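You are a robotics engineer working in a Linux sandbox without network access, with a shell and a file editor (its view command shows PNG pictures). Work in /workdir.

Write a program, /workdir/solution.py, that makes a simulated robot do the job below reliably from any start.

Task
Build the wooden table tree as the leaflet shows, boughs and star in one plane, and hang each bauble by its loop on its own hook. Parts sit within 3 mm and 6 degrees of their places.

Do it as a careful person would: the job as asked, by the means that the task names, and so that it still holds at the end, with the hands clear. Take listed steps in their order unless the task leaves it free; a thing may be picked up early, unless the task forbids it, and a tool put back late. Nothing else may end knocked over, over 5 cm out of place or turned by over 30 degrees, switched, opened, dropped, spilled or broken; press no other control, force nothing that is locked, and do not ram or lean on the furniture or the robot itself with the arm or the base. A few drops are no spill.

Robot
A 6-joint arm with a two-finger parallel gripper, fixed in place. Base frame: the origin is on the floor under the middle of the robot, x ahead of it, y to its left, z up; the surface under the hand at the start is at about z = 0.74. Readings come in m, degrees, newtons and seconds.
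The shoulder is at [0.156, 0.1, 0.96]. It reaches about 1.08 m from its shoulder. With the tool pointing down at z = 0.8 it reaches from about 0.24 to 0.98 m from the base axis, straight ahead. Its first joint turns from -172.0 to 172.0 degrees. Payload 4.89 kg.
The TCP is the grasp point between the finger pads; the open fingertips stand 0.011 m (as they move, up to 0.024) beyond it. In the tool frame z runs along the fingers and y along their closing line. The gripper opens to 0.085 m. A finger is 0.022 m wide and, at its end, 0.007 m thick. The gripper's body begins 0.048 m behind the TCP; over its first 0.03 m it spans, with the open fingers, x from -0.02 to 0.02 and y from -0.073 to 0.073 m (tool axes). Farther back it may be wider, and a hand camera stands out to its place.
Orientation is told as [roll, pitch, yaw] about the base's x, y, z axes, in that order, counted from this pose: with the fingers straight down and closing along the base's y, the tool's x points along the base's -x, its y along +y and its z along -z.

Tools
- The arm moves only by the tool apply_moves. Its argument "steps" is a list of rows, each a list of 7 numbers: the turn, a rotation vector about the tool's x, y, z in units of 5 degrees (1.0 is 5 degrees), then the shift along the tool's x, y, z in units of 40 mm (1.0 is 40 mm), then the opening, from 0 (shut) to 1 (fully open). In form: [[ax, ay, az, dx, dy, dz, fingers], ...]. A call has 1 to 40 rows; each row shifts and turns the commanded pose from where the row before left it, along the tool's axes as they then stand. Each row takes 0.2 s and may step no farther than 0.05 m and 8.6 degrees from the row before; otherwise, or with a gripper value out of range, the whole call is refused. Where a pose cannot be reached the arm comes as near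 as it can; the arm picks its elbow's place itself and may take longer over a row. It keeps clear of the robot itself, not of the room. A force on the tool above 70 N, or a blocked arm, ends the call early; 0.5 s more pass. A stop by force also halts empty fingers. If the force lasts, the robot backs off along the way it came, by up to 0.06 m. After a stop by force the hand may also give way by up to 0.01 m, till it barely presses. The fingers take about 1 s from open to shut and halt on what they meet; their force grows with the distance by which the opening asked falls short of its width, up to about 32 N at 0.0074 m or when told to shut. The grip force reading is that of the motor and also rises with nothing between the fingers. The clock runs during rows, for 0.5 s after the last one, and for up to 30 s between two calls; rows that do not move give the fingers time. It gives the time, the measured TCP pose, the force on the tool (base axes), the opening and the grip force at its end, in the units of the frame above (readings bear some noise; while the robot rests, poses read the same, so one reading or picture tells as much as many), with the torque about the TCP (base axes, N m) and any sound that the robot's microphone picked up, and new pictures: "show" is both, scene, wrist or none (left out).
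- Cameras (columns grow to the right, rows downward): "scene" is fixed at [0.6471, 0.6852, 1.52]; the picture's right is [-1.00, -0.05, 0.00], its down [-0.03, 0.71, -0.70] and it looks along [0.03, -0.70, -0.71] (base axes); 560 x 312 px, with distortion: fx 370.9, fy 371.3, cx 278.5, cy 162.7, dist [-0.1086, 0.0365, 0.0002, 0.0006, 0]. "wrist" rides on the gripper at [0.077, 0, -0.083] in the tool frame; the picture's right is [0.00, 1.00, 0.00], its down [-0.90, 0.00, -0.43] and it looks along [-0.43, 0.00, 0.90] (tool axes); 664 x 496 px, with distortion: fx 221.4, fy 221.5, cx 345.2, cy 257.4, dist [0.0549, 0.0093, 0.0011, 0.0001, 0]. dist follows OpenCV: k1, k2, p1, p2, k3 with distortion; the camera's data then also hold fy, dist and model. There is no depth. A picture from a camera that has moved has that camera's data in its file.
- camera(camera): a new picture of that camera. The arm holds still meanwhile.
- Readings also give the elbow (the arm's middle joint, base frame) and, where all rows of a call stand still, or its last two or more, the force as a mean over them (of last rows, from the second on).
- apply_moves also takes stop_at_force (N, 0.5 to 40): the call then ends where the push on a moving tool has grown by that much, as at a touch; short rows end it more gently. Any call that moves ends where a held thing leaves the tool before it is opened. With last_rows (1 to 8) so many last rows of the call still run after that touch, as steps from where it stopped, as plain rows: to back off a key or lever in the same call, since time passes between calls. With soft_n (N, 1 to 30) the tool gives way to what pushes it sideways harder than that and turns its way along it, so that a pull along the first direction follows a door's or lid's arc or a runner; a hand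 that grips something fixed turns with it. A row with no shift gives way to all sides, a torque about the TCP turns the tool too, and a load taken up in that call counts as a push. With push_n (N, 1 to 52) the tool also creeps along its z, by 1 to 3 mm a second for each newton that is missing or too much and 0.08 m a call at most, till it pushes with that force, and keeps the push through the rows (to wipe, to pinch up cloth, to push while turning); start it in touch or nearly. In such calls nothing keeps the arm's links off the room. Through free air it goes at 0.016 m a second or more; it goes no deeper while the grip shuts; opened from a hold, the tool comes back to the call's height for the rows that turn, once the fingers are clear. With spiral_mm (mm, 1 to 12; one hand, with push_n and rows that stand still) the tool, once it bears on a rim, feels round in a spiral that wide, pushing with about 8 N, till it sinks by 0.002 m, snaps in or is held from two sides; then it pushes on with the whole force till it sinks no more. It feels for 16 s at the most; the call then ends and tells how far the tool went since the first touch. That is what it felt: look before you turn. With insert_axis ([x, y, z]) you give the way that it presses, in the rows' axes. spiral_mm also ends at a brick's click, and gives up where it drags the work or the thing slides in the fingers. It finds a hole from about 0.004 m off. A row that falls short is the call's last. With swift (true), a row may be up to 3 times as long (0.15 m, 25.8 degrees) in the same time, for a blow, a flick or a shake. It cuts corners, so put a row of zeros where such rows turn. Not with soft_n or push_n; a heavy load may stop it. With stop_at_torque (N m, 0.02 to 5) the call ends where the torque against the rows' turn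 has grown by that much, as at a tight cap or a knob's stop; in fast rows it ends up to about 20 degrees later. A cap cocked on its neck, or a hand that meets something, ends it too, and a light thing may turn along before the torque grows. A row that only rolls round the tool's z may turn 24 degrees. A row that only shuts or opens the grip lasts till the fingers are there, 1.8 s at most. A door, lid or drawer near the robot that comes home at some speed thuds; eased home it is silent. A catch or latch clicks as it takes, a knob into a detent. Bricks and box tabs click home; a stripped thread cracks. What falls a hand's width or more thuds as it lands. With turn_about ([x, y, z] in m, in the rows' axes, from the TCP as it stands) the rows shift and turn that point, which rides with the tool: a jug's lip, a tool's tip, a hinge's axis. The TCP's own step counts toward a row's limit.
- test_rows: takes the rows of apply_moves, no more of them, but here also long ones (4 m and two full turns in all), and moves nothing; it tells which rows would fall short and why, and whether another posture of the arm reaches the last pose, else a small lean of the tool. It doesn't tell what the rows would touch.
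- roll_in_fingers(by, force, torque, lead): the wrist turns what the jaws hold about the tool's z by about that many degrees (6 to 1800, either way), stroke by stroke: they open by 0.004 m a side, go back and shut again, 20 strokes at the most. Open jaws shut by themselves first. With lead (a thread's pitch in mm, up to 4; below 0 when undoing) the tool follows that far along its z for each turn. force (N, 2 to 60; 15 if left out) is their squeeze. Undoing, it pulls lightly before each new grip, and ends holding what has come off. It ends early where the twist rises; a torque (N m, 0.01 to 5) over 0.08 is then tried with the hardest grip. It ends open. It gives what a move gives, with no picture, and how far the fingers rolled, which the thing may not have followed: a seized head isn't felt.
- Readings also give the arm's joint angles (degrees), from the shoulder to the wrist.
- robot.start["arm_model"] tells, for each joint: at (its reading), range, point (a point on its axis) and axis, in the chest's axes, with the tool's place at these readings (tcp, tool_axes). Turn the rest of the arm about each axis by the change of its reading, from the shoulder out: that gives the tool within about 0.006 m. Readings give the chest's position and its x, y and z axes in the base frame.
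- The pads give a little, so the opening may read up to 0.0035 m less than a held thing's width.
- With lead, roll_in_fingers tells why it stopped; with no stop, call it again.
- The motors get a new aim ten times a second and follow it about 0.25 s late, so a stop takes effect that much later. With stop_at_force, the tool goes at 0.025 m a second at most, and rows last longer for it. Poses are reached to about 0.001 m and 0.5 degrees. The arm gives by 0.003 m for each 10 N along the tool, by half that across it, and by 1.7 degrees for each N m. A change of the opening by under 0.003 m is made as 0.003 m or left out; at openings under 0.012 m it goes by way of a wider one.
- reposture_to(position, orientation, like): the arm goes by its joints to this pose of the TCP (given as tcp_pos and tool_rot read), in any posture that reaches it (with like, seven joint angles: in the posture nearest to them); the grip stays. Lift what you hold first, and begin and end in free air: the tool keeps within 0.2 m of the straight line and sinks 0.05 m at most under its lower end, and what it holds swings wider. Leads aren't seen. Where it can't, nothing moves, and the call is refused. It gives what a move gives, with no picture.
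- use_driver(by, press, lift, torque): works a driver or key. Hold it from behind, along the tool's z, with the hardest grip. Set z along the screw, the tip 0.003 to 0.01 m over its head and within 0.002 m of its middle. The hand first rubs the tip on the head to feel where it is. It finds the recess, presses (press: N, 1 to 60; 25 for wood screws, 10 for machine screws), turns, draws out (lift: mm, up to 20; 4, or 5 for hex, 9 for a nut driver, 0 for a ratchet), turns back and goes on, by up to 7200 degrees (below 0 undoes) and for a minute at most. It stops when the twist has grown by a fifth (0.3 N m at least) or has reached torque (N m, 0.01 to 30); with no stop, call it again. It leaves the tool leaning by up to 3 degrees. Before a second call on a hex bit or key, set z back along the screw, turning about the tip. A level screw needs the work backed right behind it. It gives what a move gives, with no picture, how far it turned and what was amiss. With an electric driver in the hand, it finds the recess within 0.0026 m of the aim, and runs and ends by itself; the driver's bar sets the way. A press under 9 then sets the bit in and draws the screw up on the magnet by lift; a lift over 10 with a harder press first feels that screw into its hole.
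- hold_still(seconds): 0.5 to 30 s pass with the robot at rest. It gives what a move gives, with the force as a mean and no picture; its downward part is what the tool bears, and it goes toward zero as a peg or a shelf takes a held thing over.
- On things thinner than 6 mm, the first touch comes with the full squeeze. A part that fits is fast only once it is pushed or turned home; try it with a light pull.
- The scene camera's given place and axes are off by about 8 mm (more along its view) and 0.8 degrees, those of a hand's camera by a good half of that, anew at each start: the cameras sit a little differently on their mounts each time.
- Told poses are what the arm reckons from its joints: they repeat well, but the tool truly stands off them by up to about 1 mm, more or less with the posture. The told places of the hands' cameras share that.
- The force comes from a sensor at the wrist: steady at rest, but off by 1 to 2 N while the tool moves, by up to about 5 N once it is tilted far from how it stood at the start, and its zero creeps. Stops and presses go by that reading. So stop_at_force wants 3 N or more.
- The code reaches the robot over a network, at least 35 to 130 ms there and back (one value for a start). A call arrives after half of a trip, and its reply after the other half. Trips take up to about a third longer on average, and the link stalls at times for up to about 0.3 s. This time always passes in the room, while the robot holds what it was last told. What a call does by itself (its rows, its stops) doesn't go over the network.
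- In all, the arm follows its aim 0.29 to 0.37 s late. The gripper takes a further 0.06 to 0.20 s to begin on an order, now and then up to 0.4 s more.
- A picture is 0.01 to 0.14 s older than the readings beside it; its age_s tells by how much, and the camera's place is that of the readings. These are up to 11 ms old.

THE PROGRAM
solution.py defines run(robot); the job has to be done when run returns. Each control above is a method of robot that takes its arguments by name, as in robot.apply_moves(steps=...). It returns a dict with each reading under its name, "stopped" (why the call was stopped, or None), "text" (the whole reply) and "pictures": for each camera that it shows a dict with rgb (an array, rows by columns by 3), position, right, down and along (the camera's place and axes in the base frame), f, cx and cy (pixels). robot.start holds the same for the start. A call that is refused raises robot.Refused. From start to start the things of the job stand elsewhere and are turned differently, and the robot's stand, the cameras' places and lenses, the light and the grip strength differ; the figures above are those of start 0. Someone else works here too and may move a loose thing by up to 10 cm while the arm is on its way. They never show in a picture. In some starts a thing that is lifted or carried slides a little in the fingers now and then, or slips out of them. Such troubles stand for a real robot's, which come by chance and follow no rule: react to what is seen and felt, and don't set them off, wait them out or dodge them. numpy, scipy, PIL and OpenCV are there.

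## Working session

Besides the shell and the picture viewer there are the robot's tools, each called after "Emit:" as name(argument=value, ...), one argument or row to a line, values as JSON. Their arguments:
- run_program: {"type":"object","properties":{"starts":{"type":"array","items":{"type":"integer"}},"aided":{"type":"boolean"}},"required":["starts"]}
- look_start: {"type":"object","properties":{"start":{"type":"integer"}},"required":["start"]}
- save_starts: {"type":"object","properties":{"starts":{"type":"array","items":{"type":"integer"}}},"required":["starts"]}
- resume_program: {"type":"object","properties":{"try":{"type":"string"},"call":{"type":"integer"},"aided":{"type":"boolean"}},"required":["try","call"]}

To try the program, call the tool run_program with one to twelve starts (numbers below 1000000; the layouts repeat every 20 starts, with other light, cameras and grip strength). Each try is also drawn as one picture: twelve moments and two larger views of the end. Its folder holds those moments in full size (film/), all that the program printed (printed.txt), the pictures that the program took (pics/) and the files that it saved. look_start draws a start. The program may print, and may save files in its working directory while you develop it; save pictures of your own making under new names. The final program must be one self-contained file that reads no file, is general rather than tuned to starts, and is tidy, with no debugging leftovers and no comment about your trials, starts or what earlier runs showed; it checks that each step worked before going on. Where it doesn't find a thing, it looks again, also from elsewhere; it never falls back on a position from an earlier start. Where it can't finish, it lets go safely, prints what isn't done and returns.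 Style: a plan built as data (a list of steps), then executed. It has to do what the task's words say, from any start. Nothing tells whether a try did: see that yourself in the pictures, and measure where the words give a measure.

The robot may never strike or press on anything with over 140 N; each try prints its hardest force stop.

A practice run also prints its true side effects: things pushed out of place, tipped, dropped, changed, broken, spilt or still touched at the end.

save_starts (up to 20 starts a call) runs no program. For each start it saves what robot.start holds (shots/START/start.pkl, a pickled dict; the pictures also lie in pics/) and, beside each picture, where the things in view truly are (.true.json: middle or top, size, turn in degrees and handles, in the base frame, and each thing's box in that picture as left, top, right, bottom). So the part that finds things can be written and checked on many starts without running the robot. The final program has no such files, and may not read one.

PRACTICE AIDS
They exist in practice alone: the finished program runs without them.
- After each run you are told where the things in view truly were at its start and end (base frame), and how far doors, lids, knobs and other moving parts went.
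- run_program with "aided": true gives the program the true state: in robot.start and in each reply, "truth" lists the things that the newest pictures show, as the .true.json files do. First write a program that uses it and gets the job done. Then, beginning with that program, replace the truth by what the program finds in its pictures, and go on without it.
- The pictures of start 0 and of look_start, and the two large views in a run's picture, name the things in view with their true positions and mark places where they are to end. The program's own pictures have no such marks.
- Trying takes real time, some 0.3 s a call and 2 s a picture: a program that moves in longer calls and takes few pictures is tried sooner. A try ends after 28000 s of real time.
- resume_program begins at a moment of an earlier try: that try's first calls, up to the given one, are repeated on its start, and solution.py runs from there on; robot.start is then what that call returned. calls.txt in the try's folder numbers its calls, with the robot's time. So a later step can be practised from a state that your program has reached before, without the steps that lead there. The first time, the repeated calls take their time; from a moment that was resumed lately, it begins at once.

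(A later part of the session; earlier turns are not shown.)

```bash
cd /workdir && cat src/h_bench.py src/g_plan.py
```

```text
# ---------------------------------------------------------------- what is where

SEEN = 0.62  # the share of a thing's edges that the pictures must bear out
LOOKOUT = 1.15  # a height well above everything on the table
FOOT_VIEWS = ((-0.03, -0.14, 1.10, -50, 10), (-0.08, 0, 1.12, 25, 25), (0.03, 0.18, 1.12, -30, 15))
LEAFLET_VIEWS = ((-0.03, 0.13, 1.08, 0, 0), (-0.03, -0.13, 1.08, 0, 0), (-0.03, -0.12, 1.07, 65, 20), (-0.07, 0, 1.07, 0, 30),
                 (-0.03, 0.12, 1.07, -65, 20), (0, 0, 1.09, 100, -10), (0, 0, 1.09, -90, -10))  # ahead, left, z, yaw, lean
SIDES = (-50, 0, 50, -90, 90, 25, -25)  # from where to look at a place, in the order of choice


def is_seen(shape, found):
    return found.support > SEEN - 0.12 * (shape is BAUBLE)


class Bench:
    """Keeps track of the things on the table and in the hand, and moves the hand among them."""

    def __init__(self, robot):
        self.arm = Arm(robot)
        self.things = {"table": (TABLETOP, pose((0, 0, TABLE)))}
        self.carriers = collections.defaultdict(lambda: "table")  # what each thing rests on
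        self.load = None  # the shape in the hand, with its pose in the tool frame

    def where(self, name):
        return self.things[name][1]

    def note(self, name, T, carrier="table"):
        self.things[name], self.carriers[name] = (KINDS[name].shape, T), carrier

    def put(self, name, T):
        """Notes a new pose for a thing, and takes along what rests on it."""
        change = T @ inverse(self.where(name))
        self.things[name] = (self.things[name][0], T)
        for other in self.things:
            if self.carriers[other] == name:
                self.put(other, change @ self.where(other))

    def base_of(self, name):
        return name if self.carriers[name] == "table" else self.base_of(self.carriers[name])

    def others(self, *names):
        return [thing for name, thing in self.things.items() if name not in names]

    def is_clear(self, *stops, margin=2 * MM):
        return Room(self.others()).gaps(path(*stops), self.arm.opening_now, self.load).min() > margin

    def way_to(self, goal, margin=0.0):
        if self.is_clear(goal, margin=margin):
            return route(self.others(), self.arm.pose, goal, self.arm.opening_now, self.load)

    def look_from_first(self, goals, margin):
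        """A list with the picture from the first of these poses that the arm can get to, if any."""
        stops = next(filter(None, (self.way_to(goal, margin) for goal in goals)), None)
        return [self.arm.look(*stops)] if stops else []

    def clear_way_to(self, goal):
        stops = self.way_to(goal)
        if stops is None:
            raise Trouble("there is no clear way")
        return stops

    def glances(self, middle, *asides):
        """Goes to a pose and takes pictures from beside it, as far as there is room."""
        stops, views = self.clear_way_to(middle), []
        for aside in asides:
            spots = [middle @ pose(aside * share * Y) for share in (1, 0.7, -1, 0.4)]
            views.append(self.arm.look(*stops, next((spot for spot in spots if self.is_clear(middle, spot)), middle)))
            stops = []
        return views

    def peeks(self, middle, name, point):
        """Pictures from both sides of a pose, from where most of a thing shows round a point on it."""
        shape, T = self.things[name]

        def outlook(tool):
            view, = self.screened([self.arm.view.foreseen(tool, self.arm.opening_now)], name)
            index, _, _, weights = marks_in_sight(view, shape, T)
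            return weights @ np.exp(-norm(shape.points[index] - point) / 0.04 - max(apart(middle, tool)[0], 0.045) / 0.12)

        views = []
        for side in (1, -1):
            spots = [shifted(middle @ pose((0, side * aside, -back)), up * Z)
                     for aside in (0.045, 0.02, 0.075) for back in (0, 0.03) for up in (0, 0.03, 0.06)]
            views += self.look_from_first(sorted(spots, key=outlook, reverse=True), 0.006)
        return views or self.glances(middle, 0.0)

    def views_from(self, frame, table):
        views = []
        for ahead, left, z, yaw, lean in table:
            goals = [frame @ tool_pose((ahead - back, left, z - frame[2, 3]), yaw, lean) for back in (0, 0.08)]
            views += self.look_from_first(goals, 0.015)
        return views

    def views_round(self, place, distance=0.28, sides=SIDES, count=3):
        """Pictures of a place from the first of these sides that the arm can get to, looking past the load."""
        views = []
        for side in sides:
            goals = (tool_pose(place, bearing(place) + side, lean) @ pose((-0.05, aside, -distance - extra))
                     for extra in (0, 0.06, 0.12) for lean in (25, 10, 40) for aside in ((0.12, -0.12) if self.load else (0,)))
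            if len(views) < count:
                views += self.look_from_first(goals, 0.02)
        return views

    def screened(self, views, *names):
        """The views with all but the named things in the way."""
        return [view.behind(*self.others(*names), *([(self.load[0], view.tool @ self.load[1])] if self.load else []))
                for view in views]

    def measure(self, name, views, slack, turns=(0,), height=0.0):
        """Fits a thing to the views near where it is thought to be; tells whether it is there.

        The slack is about a point at some height in the thing.
        """
        shape, T = self.things[name]
        about = upright(carry(T, height * Z), yaw_of(T))
        found = best_fit(shape, [T @ pose(turn=turn * Z) for turn in turns], self.screened(views, name), slack, about=about)
        if is_seen(shape, found):
            self.put(name, found.pose)
        return is_seen(shape, found)

    def follow(self, name):
        """Looks for a thing that has been shifted with all it stands on; tells whether it was found."""
        base = self.base_of(name)
        T, group = self.where(base), [other for other in self.things if self.base_of(other) == base]
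        whole = joined([(shape, inverse(T) @ P) for shape, P in map(self.things.get, group) if shape is not BAUBLE])
        views = self.screened(self.views_round(carry(T, whole.points[:, 2].max() / 2 * Z)), *group)
        shifts, about = np.arange(-114, 115, 3), upright(T[:3, 3], yaw_of(T))
        starts = [about @ pose(turn=turn * Z) @ inverse(about) @ T for turn in range(-20, 21, 5)]
        found = best_fit(whole, [T] + scan(whole, starts, views, (shifts, shifts, 0, 0, 0, 0), about, 16), views, (4, 4, 0.5, 0, 0, 4))
        if is_seen(whole, found) and not is_near(T, found.pose, 2 * MM, 1.5):
            self.put(base, found.pose)
        return is_seen(whole, found)

    def find_fallen(self, name, around):
        """Looks for a part that lies loose near a place, and notes it; tells whether it was found."""
        kind, levels = KINDS[name], TABLE + np.array([0, BOARD_HEIGHT, FOOT_HEIGHT])
        length = kind.fallen_patch[0]
        for spot in sightings(kind, self.screened(self.views_round(np.r_[around[:2], TABLE])), levels, around, 0.35)[:3]:
            views = self.screened(self.views_round(spot[:3, 3], 0.08 + length / 2))
            for closer in sightings(kind, views, levels, spot[:3, 3], 0.05 + length / 2)[:1]:
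                found = max((fit_fallen(kind, views, shifted(closer, -down * Z)) for down in {0, closer[2, 3] - TABLE}),
                            key=lambda one: one.support)
                lacks_loop = kind.shape is BAUBLE and not is_seen(BAUBLE, fit(LOOP, found.pose, views, (0, 0, 0, 2, 2, 2), (2, 2)))
                if found.support > SEEN and not lacks_loop:
                    self.note(name, found.pose)
                    return True
        return False

    def survey(self):
        """Finds the foot, checks the camera's mount on the leaflet's print, and finds the other things."""
        arm = self.arm
        scene, views = View(arm.reply["pictures"]["scene"]), [arm.view]
        arm.opening = 0.05
        arm.move(shifted(arm.pose, (LOOKOUT - arm.pose[2, 3]) * Z))
        for swing in (0, 25, 50, 75, 10, -25, -50, -75):
            yaw = bearing(scene.at_height([scene.middle], TABLE)[0]) + swing
            views += self.views_from(upright(SHOULDER, yaw), [(0.47, 0, LOOKOUT, 0, 10)])
            foot = find(KINDS["foot"], views[-1:], SHOULDER + 0.55 * heading(yaw), 0.45, TABLE, sure=False)
            if foot is not None:
                break
        else:
            raise Trouble("the foot is nowhere to be seen")
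        centre = np.r_[foot[:2, 3], TABLE]
        overview = [views[-1]] + self.views_from(upright(centre, bearing(centre)), FOOT_VIEWS)
        views += overview[1:]
        for sides in ((), (-60, 0, 60), (-100, 100, 30)):
            views += self.views_round(centre, 0.36, sides)
            leaflet = find_leaflet(calibrate(views)[1], centre)
            if leaflet is not None:
                break
        else:
            raise Trouble("the leaflet is nowhere to be seen")
        self.things["leaflet"] = (LEAFLET, leaflet)
        views += self.views_from(leaflet @ pose(turn=90 * Z), LEAFLET_VIEWS)
        arm.mount, points = calibrate(views)
        for view in views:
            view.camera = view.told @ arm.mount
        if (leaflet := find_leaflet(points, centre)) is not None:
            self.things["leaflet"] = (LEAFLET, leaflet)
        for name in ("foot", "trunk", *BOUGH_HALVES, "board"):
            looks = itertools.chain([overview], (self.views_round(centre, 0.32, sides) for sides in (SIDES, SIDES[3:])))
            if not any(self.recognise(name, views, centre) for views in looks):
                raise Trouble(f"the {name} is nowhere to be seen")

    def recognise(self, name, views, around, reach=0.55):
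        """Looks through the views for a thing as it is laid out, and notes it with all that comes with it."""
        if name == "board":
            T = find_board(views, around, reach)
        else:
            T = find(KINDS[name], views, around, reach, TABLE + HOLDER_FLOOR * (name == "trunk"), 8)
        if T is None:
            return False
        if name == "board":
            self.things[name] = (BOARD, T)
            for colour, x, y in PACKING:
                part = "star" if colour == "gold" else f"{colour} bauble {1 + (x > 0)}"
                self.note(part, T @ pose((x, y, BOARD_HEIGHT + (BALL_RADIUS - BALL_SUNK) * (part != "star"))), name)
        elif name == "trunk":
            self.things["holder"] = (HOLDER, shifted(T, -HOLDER_FLOOR * Z))
            self.note(name, T, "holder")
        else:
            self.note(name, T)
        return True


# ---------------------------------------------------------------- the plan

BOUGH_HALVES = {"long bough": 112, "medium bough": 80, "short bough": 48}
BAUBLE_BOUGHS = {"red": "long bough", "silver": "medium bough", "blue": "short bough"}
HANGING = HOOK[1][1] * MM + 1.9 * MM - LOOP_RADIUS - LOOP_HEIGHT  # a hung ball's height over its bough's underside

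KINDS = {
    "foot": Kind(FOOT, "dark", (FOOT_HEIGHT,), (0.018, 0.018), (0, 45), 90, merit=1.5),
    "trunk": Kind(TRUNK, "brown", (0.035, 0.055, 0.085, 0.115, 0.145), (0.014, 0.014), (0, 30, 60), 90, 0.016, 1.05,
                  slack=(4, 4, 0, 0.7, 0.7, 5), middle=0.13, fallen_patch=(0.26, 0.014), rests=((92 * Y, 0),)),
    "star": Kind(STAR, "gold", (0.04, 0.05), (0.04, 0.014), (0, -25, 25), 180, 0.014, 1.25,
                 slack=(5, 5, 0.4, 0.5, 0.5, 6), middle=0.04, fallen_patch=(0.034, 0.034), rests=((90 * X, 0), (0 * X, 0))),
    **{name: Kind(bough_shape(half, hole), "green", (0.017,), (2 * half * MM, BOUGH_WIDTH), width=BOUGH_WIDTH,
                  middle=0.017, fallen_patch=(2 * half * MM, BOUGH_WIDTH), rests=((0 * X, 0), (90 * X, 0), (180 * X, 0)))
       for (name, half), hole in zip(BOUGH_HALVES.items(), (16.8, 12.8, 8.8))},
    **{f"{colour} bauble {number}": Kind(BAUBLE, colour, (0.0,), (0.022, 0.022), (0, 60, 120), 180, 0.028, 1.0,
                                         slack=(4, 4, 0.7, 4, 4, 15), fallen_patch=(0.022, 0.022),
                                         rests=tuple((tilt * Y, spin) for tilt in range(12, 111, 14) for spin in (0, 45, 90, 135)))
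       for colour in BAUBLE_BOUGHS for number in (1, 2)},
}


@dataclasses.dataclass(frozen=True)
class Step:
    """Bring a part to a place in the frame of what takes it: "seat" it, "hang" it or "lay" it back."""
    action: str
    part: str
    onto: str
    place: tuple
    top: float = 0.0  # the height in that frame above which it is free
    mouth: float = 0.0  # the height from which on it is a close fit
    yaw: float = 0.0
    ground: tuple = ()  # the corners of the ground that the job's things take up, in that frame


PLAN = [
    Step("seat", "trunk", "foot", (0, 0, FOOT_FLOOR), FOOT_HEIGHT, FOOT_HEIGHT),
    Step("seat", "long bough", "trunk", (0, 0, 82 * MM), TRUNK_HEIGHT, 146 * MM),
    Step("seat", "medium bough", "trunk", (0, 0, 146 * MM), TRUNK_HEIGHT, 210 * MM),
    Step("seat", "short bough", "trunk", (0, 0, 210 * MM), TRUNK_HEIGHT, TRUNK_HEIGHT),
    Step("seat", "star", "trunk", (0, 0, 210 * MM + BOUGH_HEIGHT), TRUNK_HEIGHT, TRUNK_HEIGHT),
] + [
    Step("hang", f"{colour} bauble {number}", bough, (side * (BOUGH_HALVES[bough] + HOOK[1][0]) * MM, 0, HANGING))
    for colour, bough in BAUBLE_BOUGHS.items() for number, side in ((1, 1), (2, -1))
]


# ---------------------------------------------------------------- how to hold a part and bring it to its place

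PADS = 12 * MM * Z  # the middle of the finger pads in the tool frame
PAD_HALF = 11 * MM
CAMERA = np.array([77, 0, -83]) * MM
FALLEN = 20  # a part that tilts by more than this does not stand
BATCH = 64  # how many poses are checked at a time


@dataclasses.dataclass(frozen=True)
class Grip:
    """A way to hold a part: the tool's pose in the part's frame, and the width between the fingers."""
    cost: float
    tool: np.ndarray
    width: float


def pinching(point, yaw, lean, depth, width):
    """The tool pose that has a point well between the pads, and the fingertips no more than a depth below it."""
    inset = depth / (abs(math.sin(math.radians(lean))) + math.cos(math.radians(lean)))
    return tool_pose(point, yaw, lean) @ pose((np.sign(lean) * (inset - PAD_HALF), 0, inset - finger_reach(width)))


def standing_grips(kind):
    """(cost, tool pose in the part's frame) with the fingers closing along the part's y."""
    if kind.shape is TRUNK:
        return [((lean - 48) / 15, tool_pose((0, 0, 0.115), 0, lean)) for lean in (48, 56, 64)]
    if kind.shape is STAR:
        return [(abs(lean - 25) / 20, tool_pose((0, 0, 0.056), 0, lean)) for lean in (0, 12, 25, 37, 48)]
    ways = []
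    for lean, back, roll in itertools.product(range(10, 56, 5), np.arange(0, 0.3 * kind.patch[0], 0.008), (0, -10, 10, -18, 18)):
        tips = pose((-back, 0, (2.5 + 0.5 * abs(roll)) * MM + PAD_HALF * math.sin(math.radians(lean))), roll * X)
        tool = tips @ tool_pose((0, 0, 0), 0, lean) @ pose(-finger_reach(kind.width) * Z)
        crowding = max(0.05 - norm(kind.shape.points - carry(tool, CAMERA)).min(), 0) / 0.02
        ways.append((abs(lean - 28) / 25 + (back / 0.04) ** 2 + abs(roll) / 5 + crowding, tool))
    return ways


def fallen_grips(kind, T):
    """(cost, tool pose, width) for a wooden part that has fallen over.

    Trunk and star are taken so that the hand can stand them up. A bough is taken high, to be tipped back.
    """
    if kind.shape is TRUNK or kind.shape is STAR:
        height, depth, width = (0.115, 6 * MM, kind.width) if kind.shape is TRUNK else (STAR_ARMS, 5 * MM, STAR_SPAN)
        return [(abs(lean + 38) / 15, pinching(carry(T, height * Z), azimuth(T[:3, 2]), lean, depth, width), width)
                for lean in range(-46, -13, 8)]
    width, height = (BOUGH_HEIGHT, BOUGH_WIDTH) if tilt_of(T) < 135 else (BOUGH_WIDTH, BOUGH_HEIGHT)
    top = carry(T, kind.middle * Z) + height / 2 * Z
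    ways = []
    for yaw, lean, roll in itertools.product((yaw_of(T), yaw_of(T) + 180), range(-45, 46, 15), (0, -10, 10, -18, 18)):
        tool = pinching((0, 0, 0), yaw, lean, (8 + 0.2 * abs(roll)) * MM, width)
        ways.append((abs(lean) / 15 + abs(roll) / 5, pose(top, roll * heading(yaw)) @ tool, width))
    return ways


def bauble_grips(kind, T):
    """(cost, tool pose, width); best is a hand that leans ahead under the loop, and looks through it."""
    ways, standing = [], tilt_of(T) < 60
    ideals = [T @ tool_pose((0, 0, 0), yaw, 28) for yaw in (0, 180)]
    for yaw, lean in itertools.product(range(0, 360, 10), range(10, 56, 5) if standing else range(-50, 51, 10)):
        tool = pinching(T[:3, 3], yaw_of(T) + yaw, lean, BALL_RADIUS - BALL_SUNK - 1.5 * MM, kind.width)
        askew = max(abs(T[:3, 2] @ tool[:3, 1]) - 0.45, 0)  # a finger may then brush the loop
        ways.append((min(apart(tool, ideal)[1] for ideal in ideals) / 15 + 50 * askew, tool, kind.width))
    return ways


def grips(kind, T):
    """The ways to take a part that is at a pose."""
    if kind.shape is BAUBLE:
        ways = bauble_grips(kind, T)
    elif tilt_of(T) > FALLEN:
        ways = fallen_grips(kind, T)
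    else:
        ways = [(cost, T @ pose(turn=yaw * Z) @ tool, kind.width)
                for cost, tool in standing_grips(kind) for yaw in range(0, 360, kind.period)]
    return [Grip(cost + awkwardness(tool), inverse(T) @ tool, width) for cost, tool, width in ways]


def awkwardness(tools):
    """A small cost that favours a hand which faces away from the robot."""
    return 0.05 * (1 + np.sum(unit(tools[..., :2, 0]) * unit(tools[..., :2, 3] - SHOULDER[:2]), -1))


def squared(kind, held):
    """A part's pose in the tool frame once the fingers have pressed it straight between them."""
    if kind.shape is not BAUBLE:
        across = held[:3, np.abs(held[1, :3]).argmax()]
        held = pose(PADS, np.degrees(np.cross(across, np.sign(across[1]) * Y))) @ pose(-PADS) @ held
    return shifted(held, -carry(held, kind.middle * Z)[1] * Y)


def tippings(step):
    """(cost, pose) in which to put a bough down, so that it stands, falls upright or falls from its top onto its side.

    Only the ground between the job's things is known to be free for the bough's ends and for the leaning hand.
    """
    kind, edges = KINDS[step.part], ConvexHull(step.ground).equations
    asides = np.arange(-4, 5) * (0.03 if step.onto == "table" else 0.004)
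    moves = list(itertools.product(asides, asides, range(0, 360, 15)))
    places = upright(step.place, step.yaw) @ np.array([upright((x, y, 0), yaw) for x, y, yaw in moves])
    changes = np.array([math.hypot(x, y) / 0.1 + abs(wrap(yaw, 180)) / 90 if step.onto == "table" else 1 + math.hypot(x, y) / 0.03
                        for x, y, yaw in moves])
    ways = []
    for roll in (0, -32, 32, -135, 135):
        ends = [(-kind.patch[0] / 2, 0, 0, 1), (kind.patch[0] / 2, 0, 0, 1), (0, np.sign(roll) * 0.12, 0, 1)]
        strays = np.max(edges @ places[:, [0, 1, 3]] @ np.transpose(ends), (1, 2), initial=0)
        costs = (roll / 30) ** 2 + changes + (strays / 0.02) ** 2
        ways += zip(costs[strays < 0.08], places[strays < 0.08] @ resting(kind.shape, pose(turn=roll * X), 5 * MM))
    return ways


@functools.cache
def attitudes(step):
    """The ways a part may come to its place, cheapest first: their costs, and its poses in the frame of what takes it."""
    kind, home = KINDS[step.part], upright(step.place, step.yaw)
    if step.action == "hang":
        ways = [((yaw / 8) ** 2 + (pitch / 14) ** 2 + (roll / 18) ** 2,
                 home @ pose(LOOP_HEIGHT * Z, (side + yaw) * Z) @ pose(turn=roll * X) @ pose(turn=pitch * Y) @ pose(-LOOP_HEIGHT * Z))
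                for side in (0, 180) for yaw in (0, -5, 5, -12, 12, -22, 22, -34, 34)
                for pitch in range(-20, 21, 10) for roll in range(-32, 33, 8)]
    elif step.action == "lay" and kind.shape is BAUBLE:
        ways = [(abs(wrap(yaw, 180)) / 45 + tilt / 8 + lift / 3, home @ pose(lift * MM * Z, tilt * heading(axis)) @ pose(turn=yaw * Z))
                for yaw in range(0, 360, 15) for lift in (2, 6) for tilt in (0, 12, 24, 36, 55, 75, 100)
                for axis in range(0, 360, 45 if tilt else 360)]
    elif step.action == "lay" and step.part in BOUGH_HALVES:
        ways = tippings(step)
    else:
        ways = [(0.0, home @ pose(turn=yaw * Z)) for yaw in range(0, 360, kind.period)]
    return tuple(np.array(column) for column in zip(*sorted(ways, key=lambda way: way[0])))


def lead_in(step, attitude):
    """The part's poses from in front of its place into it, in the frame of what takes it."""
    if step.action != "hang":
        return [shifted(attitude, (step.top + 0.03 - step.place[2]) * Z), attitude]
    out = np.sign(step.place[0]) * X
    run, rise = (np.array(HOOK[2]) - HOOK[1]) * MM
    at_tip = shifted(attitude, run * out + (rise + LOOP_RADIUS - 1.9 * MM) * Z)
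    threaded = shifted(attitude, -2 * MM * out + (LOOP_RADIUS - 1.4 * MM) * Z)
    return [shifted(at_tip, 0.02 * out + 2 * MM * Z), at_tip, threaded, shifted(attitude, -2 * MM * out + 1.5 * MM * Z)]


def backed_off(tool):
    return tool @ pose((0, 0, -0.06))


def hover(grasp, kind):
    """Where the open hand waits before it closes in on a part."""
    return backed_off(grasp) if kind.shape is TRUNK or grasp[2, 0] > 0.05 else shifted(grasp, 0.05 * Z)


def opening_for(kind, width):
    return width + (0.014 if kind.shape is BAUBLE else 0.02)


def release_for(step, width):
    return width + 0.005 if step.action == "lay" else opening_for(KINDS[step.part], width)


def best_way(step, things, holds):
    """The cheapest (cost, grip, attitude) that is clear from the pick-up to the retreat, or None.

    things maps names to (shape, pose); if the part is not among them, it is in the hand already.
    """
    kind, frame, in_hand = KINDS[step.part], things[step.onto][1], step.part not in things
    room = Room([thing for name, thing in things.items() if name != step.part], 0.4 if in_hand else 1.0)
    beside = Room([thing for name, thing in things.items() if name not in (step.part, step.onto)])
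    costs, arrivals = attitudes(step)
    tools = np.array([hold.tool if in_hand else inverse(squared(kind, inverse(hold.tool))) for hold in holds])
    ends = frame @ arrivals @ tools[:, None]

    @functools.cache
    def can_take(j):
        grasp = things[step.part][1] @ holds[j].tool
        return (room.gaps(path(hover(grasp, kind), grasp), opening_for(kind, holds[j].width)).min() > MM / 2
                and room.gaps(path(grasp, shifted(grasp, 0.05 * Z)), holds[j].width).min() > MM / 2)

    @functools.cache
    def can_end(j, batch):
        poses = ends[j, batch * BATCH:][:BATCH]
        clear = (poses[:, 2, 2] < 0) & (room.leeway(poses) > MM)
        if clear.any():
            clear[clear] = room.gaps(poses[clear], holds[j].width) > MM
        return clear

    def can_bring(j, k, pivot=0):
        tool, width = tools[j] @ pose(PADS, pivot * Y) @ pose(-PADS), holds[j].width
        way = path(*[frame @ T @ tool for T in lead_in(step, arrivals[k])])
        return (room.gaps(path(way[-1], backed_off(way[-1])), release_for(step, width)).min() > MM
                and room.gaps(way, width).min() > MM
                and beside.gaps(pose(3 * MM * Z) @ way, width, (kind.shape, inverse(tool))).min() > MM)

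    totals = np.array([hold.cost for hold in holds])[:, None] + costs + awkwardness(ends)
    best = None
    for j, k in zip(*np.unravel_index(np.argsort(totals, None), totals.shape)):
        if best and totals[j, k] > best[0]:
            break
        if (in_hand or can_take(j)) and can_end(j, k // BATCH)[k % BATCH] and can_bring(j, k):
            # it counts against a grip if it would not do after the part has swung a little in the fingers
            tight = step.action == "seat" and not in_hand and not (can_bring(j, k, -9) and can_bring(j, k, 9))
            if not best or totals[j, k] + tight < best[0]:
                best = totals[j, k] + tight, holds[j], arrivals[k]
    return best
```

```bash
cd /workdir && cat src/a_geometry.py src/b_shapes.py src/c_vision.py
```

```text
"""Builds the wooden table tree and hangs its baubles.

Every part is measured with the hand camera just before it is taken, again in the fingers, and once
more after it has been let go. Lengths are in metres and angles in degrees; a pose is a 4 x 4 matrix.
"""
import collections
import contextlib
import copy
import dataclasses
import functools
import heapq
import itertools
import math

import cv2
import numpy as np
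from scipy.ndimage import maximum_filter
from scipy.optimize import least_squares
from scipy.spatial import ConvexHull, cKDTree
from scipy.spatial.transform import Rotation

MM = 0.001
TABLE = 0.74
X, Y, Z = np.eye(3)


class Trouble(Exception):
    """A step did not work out."""


# ---------------------------------------------------------------- poses

def pose(place=(0, 0, 0), turn=(0, 0, 0)):
    """The pose at a place, turned by a rotation vector."""
    T = np.eye(4)
    T[:3, :3] = cv2.Rodrigues(np.radians(np.array(turn, float)))[0]
    T[:3, 3] = place
    return T


def upright(place, yaw):
    return pose(place, (0, 0, yaw))


def tool_pose(place, yaw, lean=0.0):
    """The hand pointing down and leaning ahead along yaw; its camera is behind, looking that way."""
    return upright(place, yaw) @ pose(turn=(0, 180 - lean, 0))


def inverse(T):
    return np.linalg.inv(T)


def carry(T, points):
    return np.asarray(points, float) @ T[:3, :3].T + T[:3, 3]


def shifted(T, by):
    T = T.copy()
    T[:3, 3] += by
    return T


def turn_of(T):
    return Rotation.from_matrix(T[:3, :3]).as_rotvec(degrees=True)


def azimuth(way):
    return math.degrees(math.atan2(way[1], way[0]))


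def yaw_of(T):
    return azimuth(T[:3, 0])


def tilt_of(T):
    return math.degrees(math.acos(np.clip(T[2, 2], -1, 1)))


def heading(yaw):
    return np.array([math.cos(math.radians(yaw)), math.sin(math.radians(yaw)), 0.0])


def wrap(angle, period=360.0):
    return (angle + period / 2) % period - period / 2


def norm(v):
    return np.linalg.norm(v, axis=-1)


def unit(v):
    return v / np.maximum(norm(v), 1e-12)[..., None]


def apart(A, B):
    """Distance and angle between two poses."""
    return norm(A[:3, 3] - B[:3, 3]), norm(turn_of(inverse(A) @ B))


def is_near(A, B, distance, angle):
    return np.all(np.less(apart(A, B), (distance, angle)))


# ---------------------------------------------------------------- the parts' shapes
# A part's origin is the middle of its underside (a bauble's: of its ball), z is up, x is lengthwise.

class Shape:
    """Marks along the edges and wires one can see, convex solids that hide them, and boxes to keep clear of.

    It is put together in mm.
    """

    def __init__(self, ball=0.0):
        self.ball, self.solids, self.bulk = ball, [], []
        self.points, self.tangents = np.zeros((0, 3)), np.zeros((0, 3))
        self.radii, self.lines = np.zeros(0), np.zeros(0, int)

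    def solid(self, corners):
        self.solids.append(np.unique(ConvexHull(np.array(corners) * MM).equations.round(7), axis=0))
        return self

    def block(self, xs, ys, zs, turn=(0, 0, 0)):
        spans = np.array([xs, ys, zs]) * MM
        self.bulk.append((pose(turn=turn) @ pose(spans.mean(1)), np.ptp(spans, axis=1) / 2))
        return self

    def marks(self, points, tangents, radius=0.0):
        self.lines = np.r_[self.lines, np.full(len(points), len(self.points))]
        self.points = np.r_[self.points, points * MM]
        self.tangents = np.r_[self.tangents, unit(tangents)]
        self.radii = np.r_[self.radii, np.full(len(points), radius * MM)]
        return self

    def line(self, *corners, radius=0.0, spacing=2.0):
        for a, b in zip(np.array(corners[:-1], float), np.array(corners[1:], float)):
            count = max(2, round(norm(b - a) / spacing))
            shares = (np.arange(count)[:, None] + 1) / (count + 1)
            self.marks(a + shares * (b - a), np.tile(b - a, (count, 1)), radius)
        return self

    def square(self, width, z, depth=None, spacing=2.0):
        x, y = width / 2, (depth or width) / 2
        return self.line((x, y, z), (-x, y, z), (-x, -y, z), (x, -y, z), (x, y, z), spacing=spacing)

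    def box(self, width, depth, low, high, spacing=2.0):
        feet = list(itertools.product((-width / 2, width / 2), (-depth / 2, depth / 2)))
        for x, y in feet:
            self.line((x, y, low), (x, y, high), spacing=spacing)
        self.square(width, high, depth, spacing).block((-width / 2, width / 2), (-depth / 2, depth / 2), (low, high))
        return self.solid([(x, y, z) for x, y in feet for z in (low, high)])

    def slab(self, outline, pieces, thickness, creases):
        """An outline in x and z, cut from a plank; pieces list the corners of its convex parts."""
        sides = (-thickness / 2, thickness / 2)
        for y in sides:
            self.line(*[(x, y, z) for x, z in outline + outline[:1]])
        for i in creases:
            self.line(*[(outline[i][0], y, outline[i][1]) for y in sides])
        for piece in pieces:
            self.solid([(outline[i][0], y, outline[i][1]) for i in piece for y in sides])
        return self

    def seen_from(self, eye):
        """The shape with marks round the outline of its ball, if it has one."""
        if not self.ball:
            return self
        towards, share = unit(eye), min(self.ball / norm(eye), 0.9)
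        ring = circle(1, 40) @ np.linalg.svd(towards[None])[2][1:]
        outline = self.ball / MM * (share * towards + math.sqrt(1 - share ** 2) * ring)
        return copy.copy(self).marks(outline, np.cross(towards, ring))

    def says(self, index):
        """How much each of these marks has to say; those on one long line mostly repeat each other."""
        return np.bincount(self.lines[index])[self.lines[index]] ** -0.5

    def hides(self, points, eye):
        """Which of these points are out of sight from the eye, all in the shape's own frame."""
        hidden = np.zeros(len(points), bool)
        for planes in self.solids:
            out = points @ planes[:, :3].T + planes[:, 3] + 0.05 * MM
            rate = (eye - points) @ planes[:, :3].T
            cut = -out / np.where(np.abs(rate) < 1e-12, 1e-12, rate)
            enter = np.where(rate < 0, cut, 0).max(1)
            leave = np.where(rate >= 0, cut, 1).min(1)
            hidden |= np.maximum(enter, 0) < np.minimum(leave, 1)
        return hidden


def joined(parts):
    """One shape with the marks and solids of these (shape, pose) pairs."""
    whole = Shape()
    for shape, T in parts:
        whole.lines = np.r_[whole.lines, shape.lines + len(whole.points)]
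        whole.points = np.r_[whole.points, carry(T, shape.points)]
        whole.tangents = np.r_[whole.tangents, shape.tangents @ T[:3, :3].T]
        whole.radii = np.r_[whole.radii, shape.radii]
        whole.solids += [planes @ inverse(T) for planes in shape.solids]
    return whole


def resting(shape, T, level):
    """The pose moved up or down till the shape rests at a level."""
    lowest = min(carry(T, shape.points)[:, 2].min(), T[2, 3] - shape.ball if shape.ball else math.inf)
    return shifted(T, (level - lowest) * Z)


BEVEL = 0.3  # mm by which broken edges make a wooden part look narrower
FOOT_RADIUS, FOOT_HEIGHT, FOOT_FLOOR = 85 * MM, 36 * MM, 6 * MM
TRUNK_STEPS = ((20, 0, 82), (16, 82, 146), (12, 146, 210), (8, 210, 266))  # width, from, to in mm
TRUNK_HEIGHT, HOLDER_HEIGHT, HOLDER_FLOOR = 266 * MM, 30 * MM, 5 * MM
BOUGH_HEIGHT, BOUGH_WIDTH = 34 * MM, 24 * MM
STAR_SPAN, STAR_ARMS = 56.6 * MM, 52.4 * MM  # across the tips of its arms, and how high they are
HOOK = ((0, 7.0), (12.5, 4.0), (23.5, 10.0))  # root, dip and tip in mm: out from the bough's end, and up
BOARD_HEIGHT, BALL_RADIUS, BALL_SUNK = 26 * MM, 14 * MM, 4 * MM
LOOP_HEIGHT, LOOP_RADIUS = 24.8 * MM, 7.5 * MM
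PACKING = [(colour, x * MM, y * MM) for colour, y in (("red", -85), ("silver", -29), ("blue", 27)) for x in (-30, 30)]
PACKING += [("gold", 0.0, 92 * MM)]  # what stands where on the board


def circle(radius, count, first=0.0, last=360.0):
    angles = np.radians(np.linspace(first, last, count, endpoint=False))
    return radius * np.c_[np.cos(angles), np.sin(angles)]


def foot_shape(with_rim):
    shape = Shape().square(20.5, 36.3, spacing=1.5).solid([(x, y, z) for x, y in circle(82, 24) for z in (0, 35.4)])
    for turn in (0, 45, 90, 135):
        shape.block((-85, 85), (-35, 35), (0, 36), (0, 0, turn))
    if with_rim:
        rim = circle(83.4, 90)
        shape.marks(np.c_[rim, np.full(90, 35.5)], np.c_[-rim[:, 1], rim[:, 0], np.zeros(90)])
    return shape


def trunk_shape():
    shape = Shape()
    for width, low, high in TRUNK_STEPS:
        shape.box(width - BEVEL, width - BEVEL, low, high, spacing=2.5)
    return shape.square(20 - BEVEL, 0)


def bough_shape(half, hole):
    right = [(half, 0), (half, 11), (0.6 * half, 15.3), (16, 34)]
    outline = right + [(-x, z) for x, z in right[::-1]]
    shape = Shape().slab(outline, [(0, 1, 2, 5, 6, 7), (2, 3, 4, 5)], 24 - BEVEL, (0, 1, 3, 4, 6, 7))
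    for side in (-1, 1):
        shape.line(*[(side * (half + out), 0, up) for out, up in HOOK], radius=1.2)
    for reach, top in ((half, 15), (0.6 * half, 24), (0.3 * half + 8, 34)):
        shape.block((-reach, reach), (-12, 12), (0, top))
    return shape.block((-half - 25, half + 25), (-1.5, 1.5), (3, 11)).square(hole, 34, spacing=1.5)


def star_shape():
    left = [(-7.5, 53.6), (-28.3, 52.4), (-12.4, 39.3), (-17.4, 19.5), (-8, 25.3), (-8, 0)]
    outline = [(0, 72.7)] + left + [(-x, z) for x, z in left[::-1]]
    pieces = [(12, 0, 1), (1, 2, 3), (10, 11, 12), (3, 4, 5), (8, 9, 10), (5, 6, 7, 8), (1, 3, 5, 8, 10, 12)]
    shape = Shape().slab(outline, pieces, 14, (0, 1, 2, 4, 6, 7, 9, 11, 12))
    return shape.block((-8, 8), (-7, 7), (0, 73)).block((-29, 29), (-7, 7), (19, 54))


def bauble_shape(with_outline):
    """The loop stands in the plane of y and z."""
    loop = circle(LOOP_RADIUS / MM, 30, -55, 245)
    ball = [(x * math.cos(t), y * math.cos(t), 13.8 * math.sin(t))
            for x, y in circle(13.8, 10) for t in np.radians([-80, -50, -17, 17, 50, 80])]
    flat = np.zeros(len(loop))
    shape = Shape(BALL_RADIUS * with_outline).solid(ball)
    shape.block((-13, 13), (-13, 13), (-13, 13)).block((-2, 2), (-8, 8), (13, 33))
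    return shape.marks(np.c_[flat, loop] + (0, 0, LOOP_HEIGHT / MM), np.c_[flat, -loop[:, 1], loop[:, 0]], radius=0.7)


def finger_reach(gap):
    """How far the fingertips stand beyond the TCP at an opening."""
    return (math.sqrt(57.0 ** 2 - (gap / MM / 2 - 5) ** 2) - 32) * MM


@functools.cache
def hand_shape(gap):
    """The gripper with its camera in the tool frame, a little stouter than it is."""
    shape, pad, tip = Shape(), gap / MM / 2, finger_reach(gap) / MM
    for side in (-1, 1):
        shape.solid([(x, side * y, z) for x in (-12, 12) for y, z in
                     ((pad - 0.5, tip + 1), (pad + 9, tip + 1), (pad + 14, tip - 38), (pad - 0.5, tip - 38))])
        shape.solid([(x, side * y, z) for x in (-20, 20) for y, z in
                     ((pad - 0.5, tip - 38), (pad + 34, tip - 44), (75, -80), (5, -80))])
        for half, thick, span in ((11, 9, (tip - 19, tip)), (11, 15, (tip - 40, tip - 19)), (20, 34, (-80, tip - 40))):
            shape.block((-half, half), (side * pad, side * (pad + thick)), span)
    shape.solid(list(itertools.product((-21, 21), (-40, 40), (-80, -56))))
    shape.solid(list(itertools.product((-38, 38), (-45, 45), (-150, -72))))
    shape.block((-21, 21), (-60, 60), (-95, -48)).block((-42, 42), (-45, 45), (-310, -73))
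    return shape.block((-62, 0), (-21, 21), (-129, -73)).block((0, 103), (-22, 22), (-120, -73))


FOOT, FOOT_HOLE = foot_shape(True), foot_shape(False)
BAUBLE, LOOP, BALL = bauble_shape(True), bauble_shape(False), Shape(BALL_RADIUS)
TRUNK, STAR = trunk_shape(), star_shape()
HOLDER = Shape().box(80, 80, 0, 30, spacing=4)
BOARD = Shape().box(116, 250, 0, 26, spacing=6)
TABLETOP = Shape().block((-2000, 2000), (-2000, 2000), (-100, 0))
LEAFLET_LEAN = 30  # it leans back along its y from its front edge, with the wall behind it
LEAFLET = (Shape().block((-225, 225), (-8, 40), (0, 316), (-LEAFLET_LEAN, 0, 0))
           .block((-225, 225), (0, 200), (0, 20)).block((-1000, 1000), (215, 400), (0, 1500))
           .solid([(x, y, z) for x in (-225, 225) for y, z in ((-5, 0), (155, 280), (200, 0))]))

# ---------------------------------------------------------------- pictures, and fitting shapes to them

GAMMA = 2.2


class View:
    """A picture with its camera; mount is the correction to the camera's told pose."""

    def __init__(self, picture, mount=None, tool=None, gap=None):
        self.image = picture["rgb"].astype(np.float32)
        self.light = (self.image / 255) ** GAMMA
        self.size = np.array(self.image.shape[1::-1])
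        u, _, vt = np.linalg.svd(np.array([picture[axis] for axis in ("right", "down", "along")], float).T)
        self.told = pose(picture["position"])
        self.told[:3, :3] = u @ vt
        self.camera = self.told if mount is None else self.told @ mount
        self.focal = np.array([picture["f"], picture.get("fy", picture["f"])], float)
        self.middle = np.array([picture["cx"], picture["cy"]], float)
        self.lens = np.array(picture.get("dist", np.zeros(5)), float)
        self.tool = tool
        self.blockers = [] if tool is None else [(hand_shape(round(gap, 3)), tool)]

    @property
    def eye(self):
        return self.camera[:3, 3]

    def edges(self):
        """For each pixel the squared colour slopes, from which the slope in any direction follows."""
        down, right = np.gradient(cv2.GaussianBlur(self.image, (0, 0), 0.7), axis=(0, 1))
        return cv2.GaussianBlur(np.dstack([(right * right).sum(2), (right * down).sum(2), (down * down).sum(2)]), (0, 0), 0.8)

    def behind(self, *blockers):
        """This view with more (shape, pose) pairs in the way."""
        view = copy.copy(self)
        view.blockers = self.blockers + list(blockers)
        return view

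    def from_tool(self):
        """This view in the tool frame."""
        view, back = copy.copy(self), inverse(self.tool)
        view.camera, view.blockers = back @ self.camera, [(shape, back @ T) for shape, T in self.blockers]
        return view

    def foreseen(self, tool, gap):
        """A view that tells what would be in sight with the hand at another pose and opening."""
        view = copy.copy(self)
        view.camera, view.tool = tool @ inverse(self.tool) @ self.camera, tool
        view.blockers = [(hand_shape(round(gap, 3)), tool)]
        return view

    def project(self, points):
        q = (np.asarray(points, float) - self.eye) @ self.camera[:3, :3]
        x, y = np.moveaxis(np.clip(q[..., :2] / np.maximum(q[..., 2:], 1e-6), -2, 2), -1, 0)
        k1, k2, p1, p2, k3 = self.lens
        r = x * x + y * y
        gain = 1 + r * (k1 + r * (k2 + r * k3))
        bent = [x * gain + 2 * p1 * x * y + p2 * (r + 2 * x * x), y * gain + p1 * (r + 2 * y * y) + 2 * p2 * x * y]
        return np.stack(bent, -1) * self.focal + self.middle

    def rays(self, pixels):
        matrix = np.array([[self.focal[0], 0, self.middle[0]], [0, self.focal[1], self.middle[1]], [0, 0, 1]])
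        flat = cv2.undistortPointsIter(np.asarray(pixels, float).reshape(-1, 1, 2), matrix, self.lens,
                                       None, None, (3, 30, 1e-7)).reshape(-1, 2)
        return unit(np.c_[flat, np.ones(len(flat))] @ self.camera[:3, :3].T)

    def at_height(self, pixels, z):
        rays = self.rays(pixels)
        return self.eye + rays * ((z - self.eye[2]) / np.minimum(rays[:, 2], -1e-3))[:, None]

    def frames(self, points, border=4):
        pixels = self.project(points)
        ahead = (np.asarray(points) - self.eye) @ self.camera[:3, 2] > 0.01
        return ahead & np.all((pixels >= border) & (pixels <= self.size - 1 - border), -1)

    def sees(self, points, border=4):
        seen = self.frames(points, border)
        for shape, T in self.blockers:
            back = inverse(T)
            seen[seen] = ~shape.hides(carry(back, points[seen]), carry(back, self.eye))
        return seen

    def colours(self, pixels, image=None, how=cv2.INTER_CUBIC):
        """The colours at an array of pixels, rows by columns by 2."""
        grid = np.clip(pixels, -10, 5000).astype(np.float32)
        return cv2.remap(self.image if image is None else image, grid[..., 0], grid[..., 1], how,
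                         borderMode=cv2.BORDER_REPLICATE)


def marks_in_sight(view, shape, T):
    """The shape's marks that the view shows clear of each other: indices, pixels, normals and weights."""
    points = carry(T, shape.points)
    index = np.flatnonzero(view.sees(points) & ~shape.hides(shape.points, carry(inverse(T), view.eye)))
    pixels = view.project(points[index])
    along = view.project(points[index] + shape.tangents[index] @ T[:3, :3].T * MM) - pixels
    normals = unit(along[:, ::-1] * (1, -1))
    keep = norm(along) > 0.15
    if len(index) > 1:
        i, j = cKDTree(pixels).query_pairs(5.0, output_type="ndarray").T
        gap = np.abs(np.sum((pixels[i] - pixels[j]) * normals[i], 1))
        crowded = ((shape.lines[index[i]] != shape.lines[index[j]]) & (gap > 0.6) & (gap < 2.6)
                   & (np.abs(np.sum(normals[i] * normals[j], 1)) > 0.9))
        keep[i[crowded]] = keep[j[crowded]] = False
    return index[keep], pixels[keep], normals[keep], np.minimum(norm(along)[keep], 1.0)


def contrast(view, image, pixels, normals, widths, offsets):
    """At these offsets across each mark: the size of the colour step, or how a wire of that half width stands out."""
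    spots = pixels[:, None] + offsets[..., None] * normals[:, None]
    along = normals[:, None, ::-1] * (1, -1)

    def band(across):
        centre = spots + across[:, None, None] * normals[:, None]
        return sum(view.colours(centre + k * along, image) for k in (-1, 0, 1)) / 3

    wire = widths > 0
    half = np.where(wire, widths + 1.3, 0.6)
    left, right = band(-half), band(half)
    size = norm(right - left)
    if wire.any():
        core = (band(widths * 0.5) + band(-widths * 0.5)) / 2
        size[wire] = np.sqrt(np.maximum(np.sum((core - left) * (core - right), 2), 0))[wire]
    return size


def find_edges(view, pixels, normals, widths, reach):
    """The offset and strength of the likeliest edge near each mark.

    It is placed in linear light, because there the lens's blur does not shift it to the dark side.
    """
    offsets = np.arange(-reach - 0.5, reach + 0.51, 0.5)
    size = contrast(view, view.image, pixels, normals, widths, offsets[None])
    middle = size[:, 1:-1]
    peaks = (middle >= size[:, :-2]) & (middle >= size[:, 2:])
    merit = peaks * np.sqrt(middle) * np.exp(-0.5 * (offsets[1:-1] / reach) ** 2)
    rows, best = np.arange(len(pixels)), merit.argmax(1) + 1
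    near = offsets[best, None] + np.arange(-3, 4) * 0.5
    linear = contrast(view, view.light, pixels, normals, widths, near)
    top = linear[:, 1:-1].argmax(1) + 1
    a, b, c = (linear[rows, top + k] for k in (-1, 0, 1))
    fine = np.clip(0.5 * (a - c) / np.minimum(a - 2 * b + c, -1e-9), -1, 1)
    return near[rows, top] + 0.5 * fine, np.where(merit.max(1) > 0, size[rows, best], 0)


@dataclasses.dataclass
class Fit:
    """A fitted pose, and the share of marks that the pictures bear out."""
    pose: np.ndarray
    support: float = 0.0


def matches(view, shape, T, reach):
    """Marks of the shape, where the view shows them, the normals there, weights, and whether each is distinct."""
    shape = shape.seen_from(carry(inverse(T), view.eye))
    index, pixels, normals, weights = marks_in_sight(view, shape, T)
    if len(index) == 0:
        return None
    widths = shape.radii[index] * view.focal[0] / norm(carry(T, shape.points[index]) - view.eye)
    offsets, strength = find_edges(view, pixels, normals, widths, reach)
    trust = weights * strength ** 2 / (strength ** 2 + 12.0 ** 2) * np.where(widths > 0, 0.3, 1.0)
    return (shape.points[index], pixels + offsets[:, None] * normals, normals, trust,
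            weights * shape.says(index), strength > 5)


def fit(shape, T, views, slack, reaches=(6, 4, 3, 2, 2), about=None):
    """Moves a pose till the shape's marks lie on the pictures' edges.

    slack tells how far it may be off: mm along and degrees about the axes of a frame, by default the shape's own.
    """
    slack = np.array(slack, float)
    free = np.flatnonzero(slack)
    frame = T if about is None else about
    local = inverse(frame) @ T

    def moved(x):
        step = np.zeros(6)
        step[free] = x
        return frame @ pose(step[:3] * MM, step[3:]) @ local

    def misses(x):
        now = moved(x)
        return np.concatenate([np.sum((view.project(carry(now, m[0])) - m[1]) * m[2], 1) for view, m in found])

    x = np.zeros(len(free))
    for reach in reaches:
        found = [(view, m) for view in views if (m := matches(view, shape, moved(x), reach))]
        if sum(len(m[0]) for _, m in found) < 8:
            return Fit(T)
        trust, weights, distinct = (np.concatenate([m[k] for _, m in found]) for k in (3, 4, 5))
        miss = misses(x)
        slopes = np.stack([(misses(x + 0.01 * e) - miss) / 0.01 for e in np.eye(len(free))], 1)
        step = np.zeros(len(free))
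        for scale in np.geomspace(reach * 0.6, reach * 0.25, 6):
            weight = trust / (1 + ((miss + slopes @ step) / scale) ** 2) ** 2
            stiffness = slopes.T @ (slopes * weight[:, None]) + np.diag(slack[free] ** -2.0)
            step = -np.linalg.solve(stiffness, slopes.T @ (weight * miss) + x / slack[free] ** 2)
        x = x + step
    return Fit(moved(x), np.average(distinct & (np.abs(misses(x)) < 0.8), weights=weights))


def best_fit(shape, starts, *arguments, merit=lambda found: found.support, **options):
    return max((fit(shape, T, *arguments, **options) for T in starts), key=merit)


def scan(shape, starts, views, spans, about=None, count=8):
    """From grids of poses round the starts, those where the marks lie best on edges; spans is ordered as a fit's slack."""
    grid = np.stack(np.meshgrid(*(np.atleast_1d(span) for span in spans), indexing="ij"), -1)
    steps = np.tile(np.eye(4), (grid[..., 0].size, 1, 1))
    steps[:, :3, :3] = Rotation.from_rotvec(grid.reshape(-1, 6)[:, 3:], degrees=True).as_matrix()
    steps[:, :3, 3] = grid.reshape(-1, 6)[:, :3] * MM
    peaks = []
    for T in starts:
        frame = T if about is None else about
        poses, scores = frame @ steps @ inverse(frame) @ T, np.zeros(len(steps))
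        for view in views:
            outline = shape.seen_from(carry(inverse(T), view.eye))
            index, _, normals, weights = (column[::2] for column in marks_in_sight(view, outline, T))
            if len(index):
                points = (poses[:, :3, :3] @ outline.points[index].T + poses[:, :3, 3:]).swapaxes(1, 2)
                tensor = view.colours(view.project(points), view.edges, cv2.INTER_LINEAR)
                x, y = normals.T
                slope = np.sqrt(np.abs(np.sum(tensor * np.c_[x * x, 2 * x * y, y * y], 2)))
                scores += (slope / (slope + 5) - 0.35) @ (weights * outline.says(index))
        tops = scores >= maximum_filter(scores.reshape(grid.shape[:-1]), 3).ravel()
        peaks += zip(scores[tops], poses[tops])
    return [T for _, T in heapq.nlargest(count, peaks, key=lambda peak: peak[0])]
```

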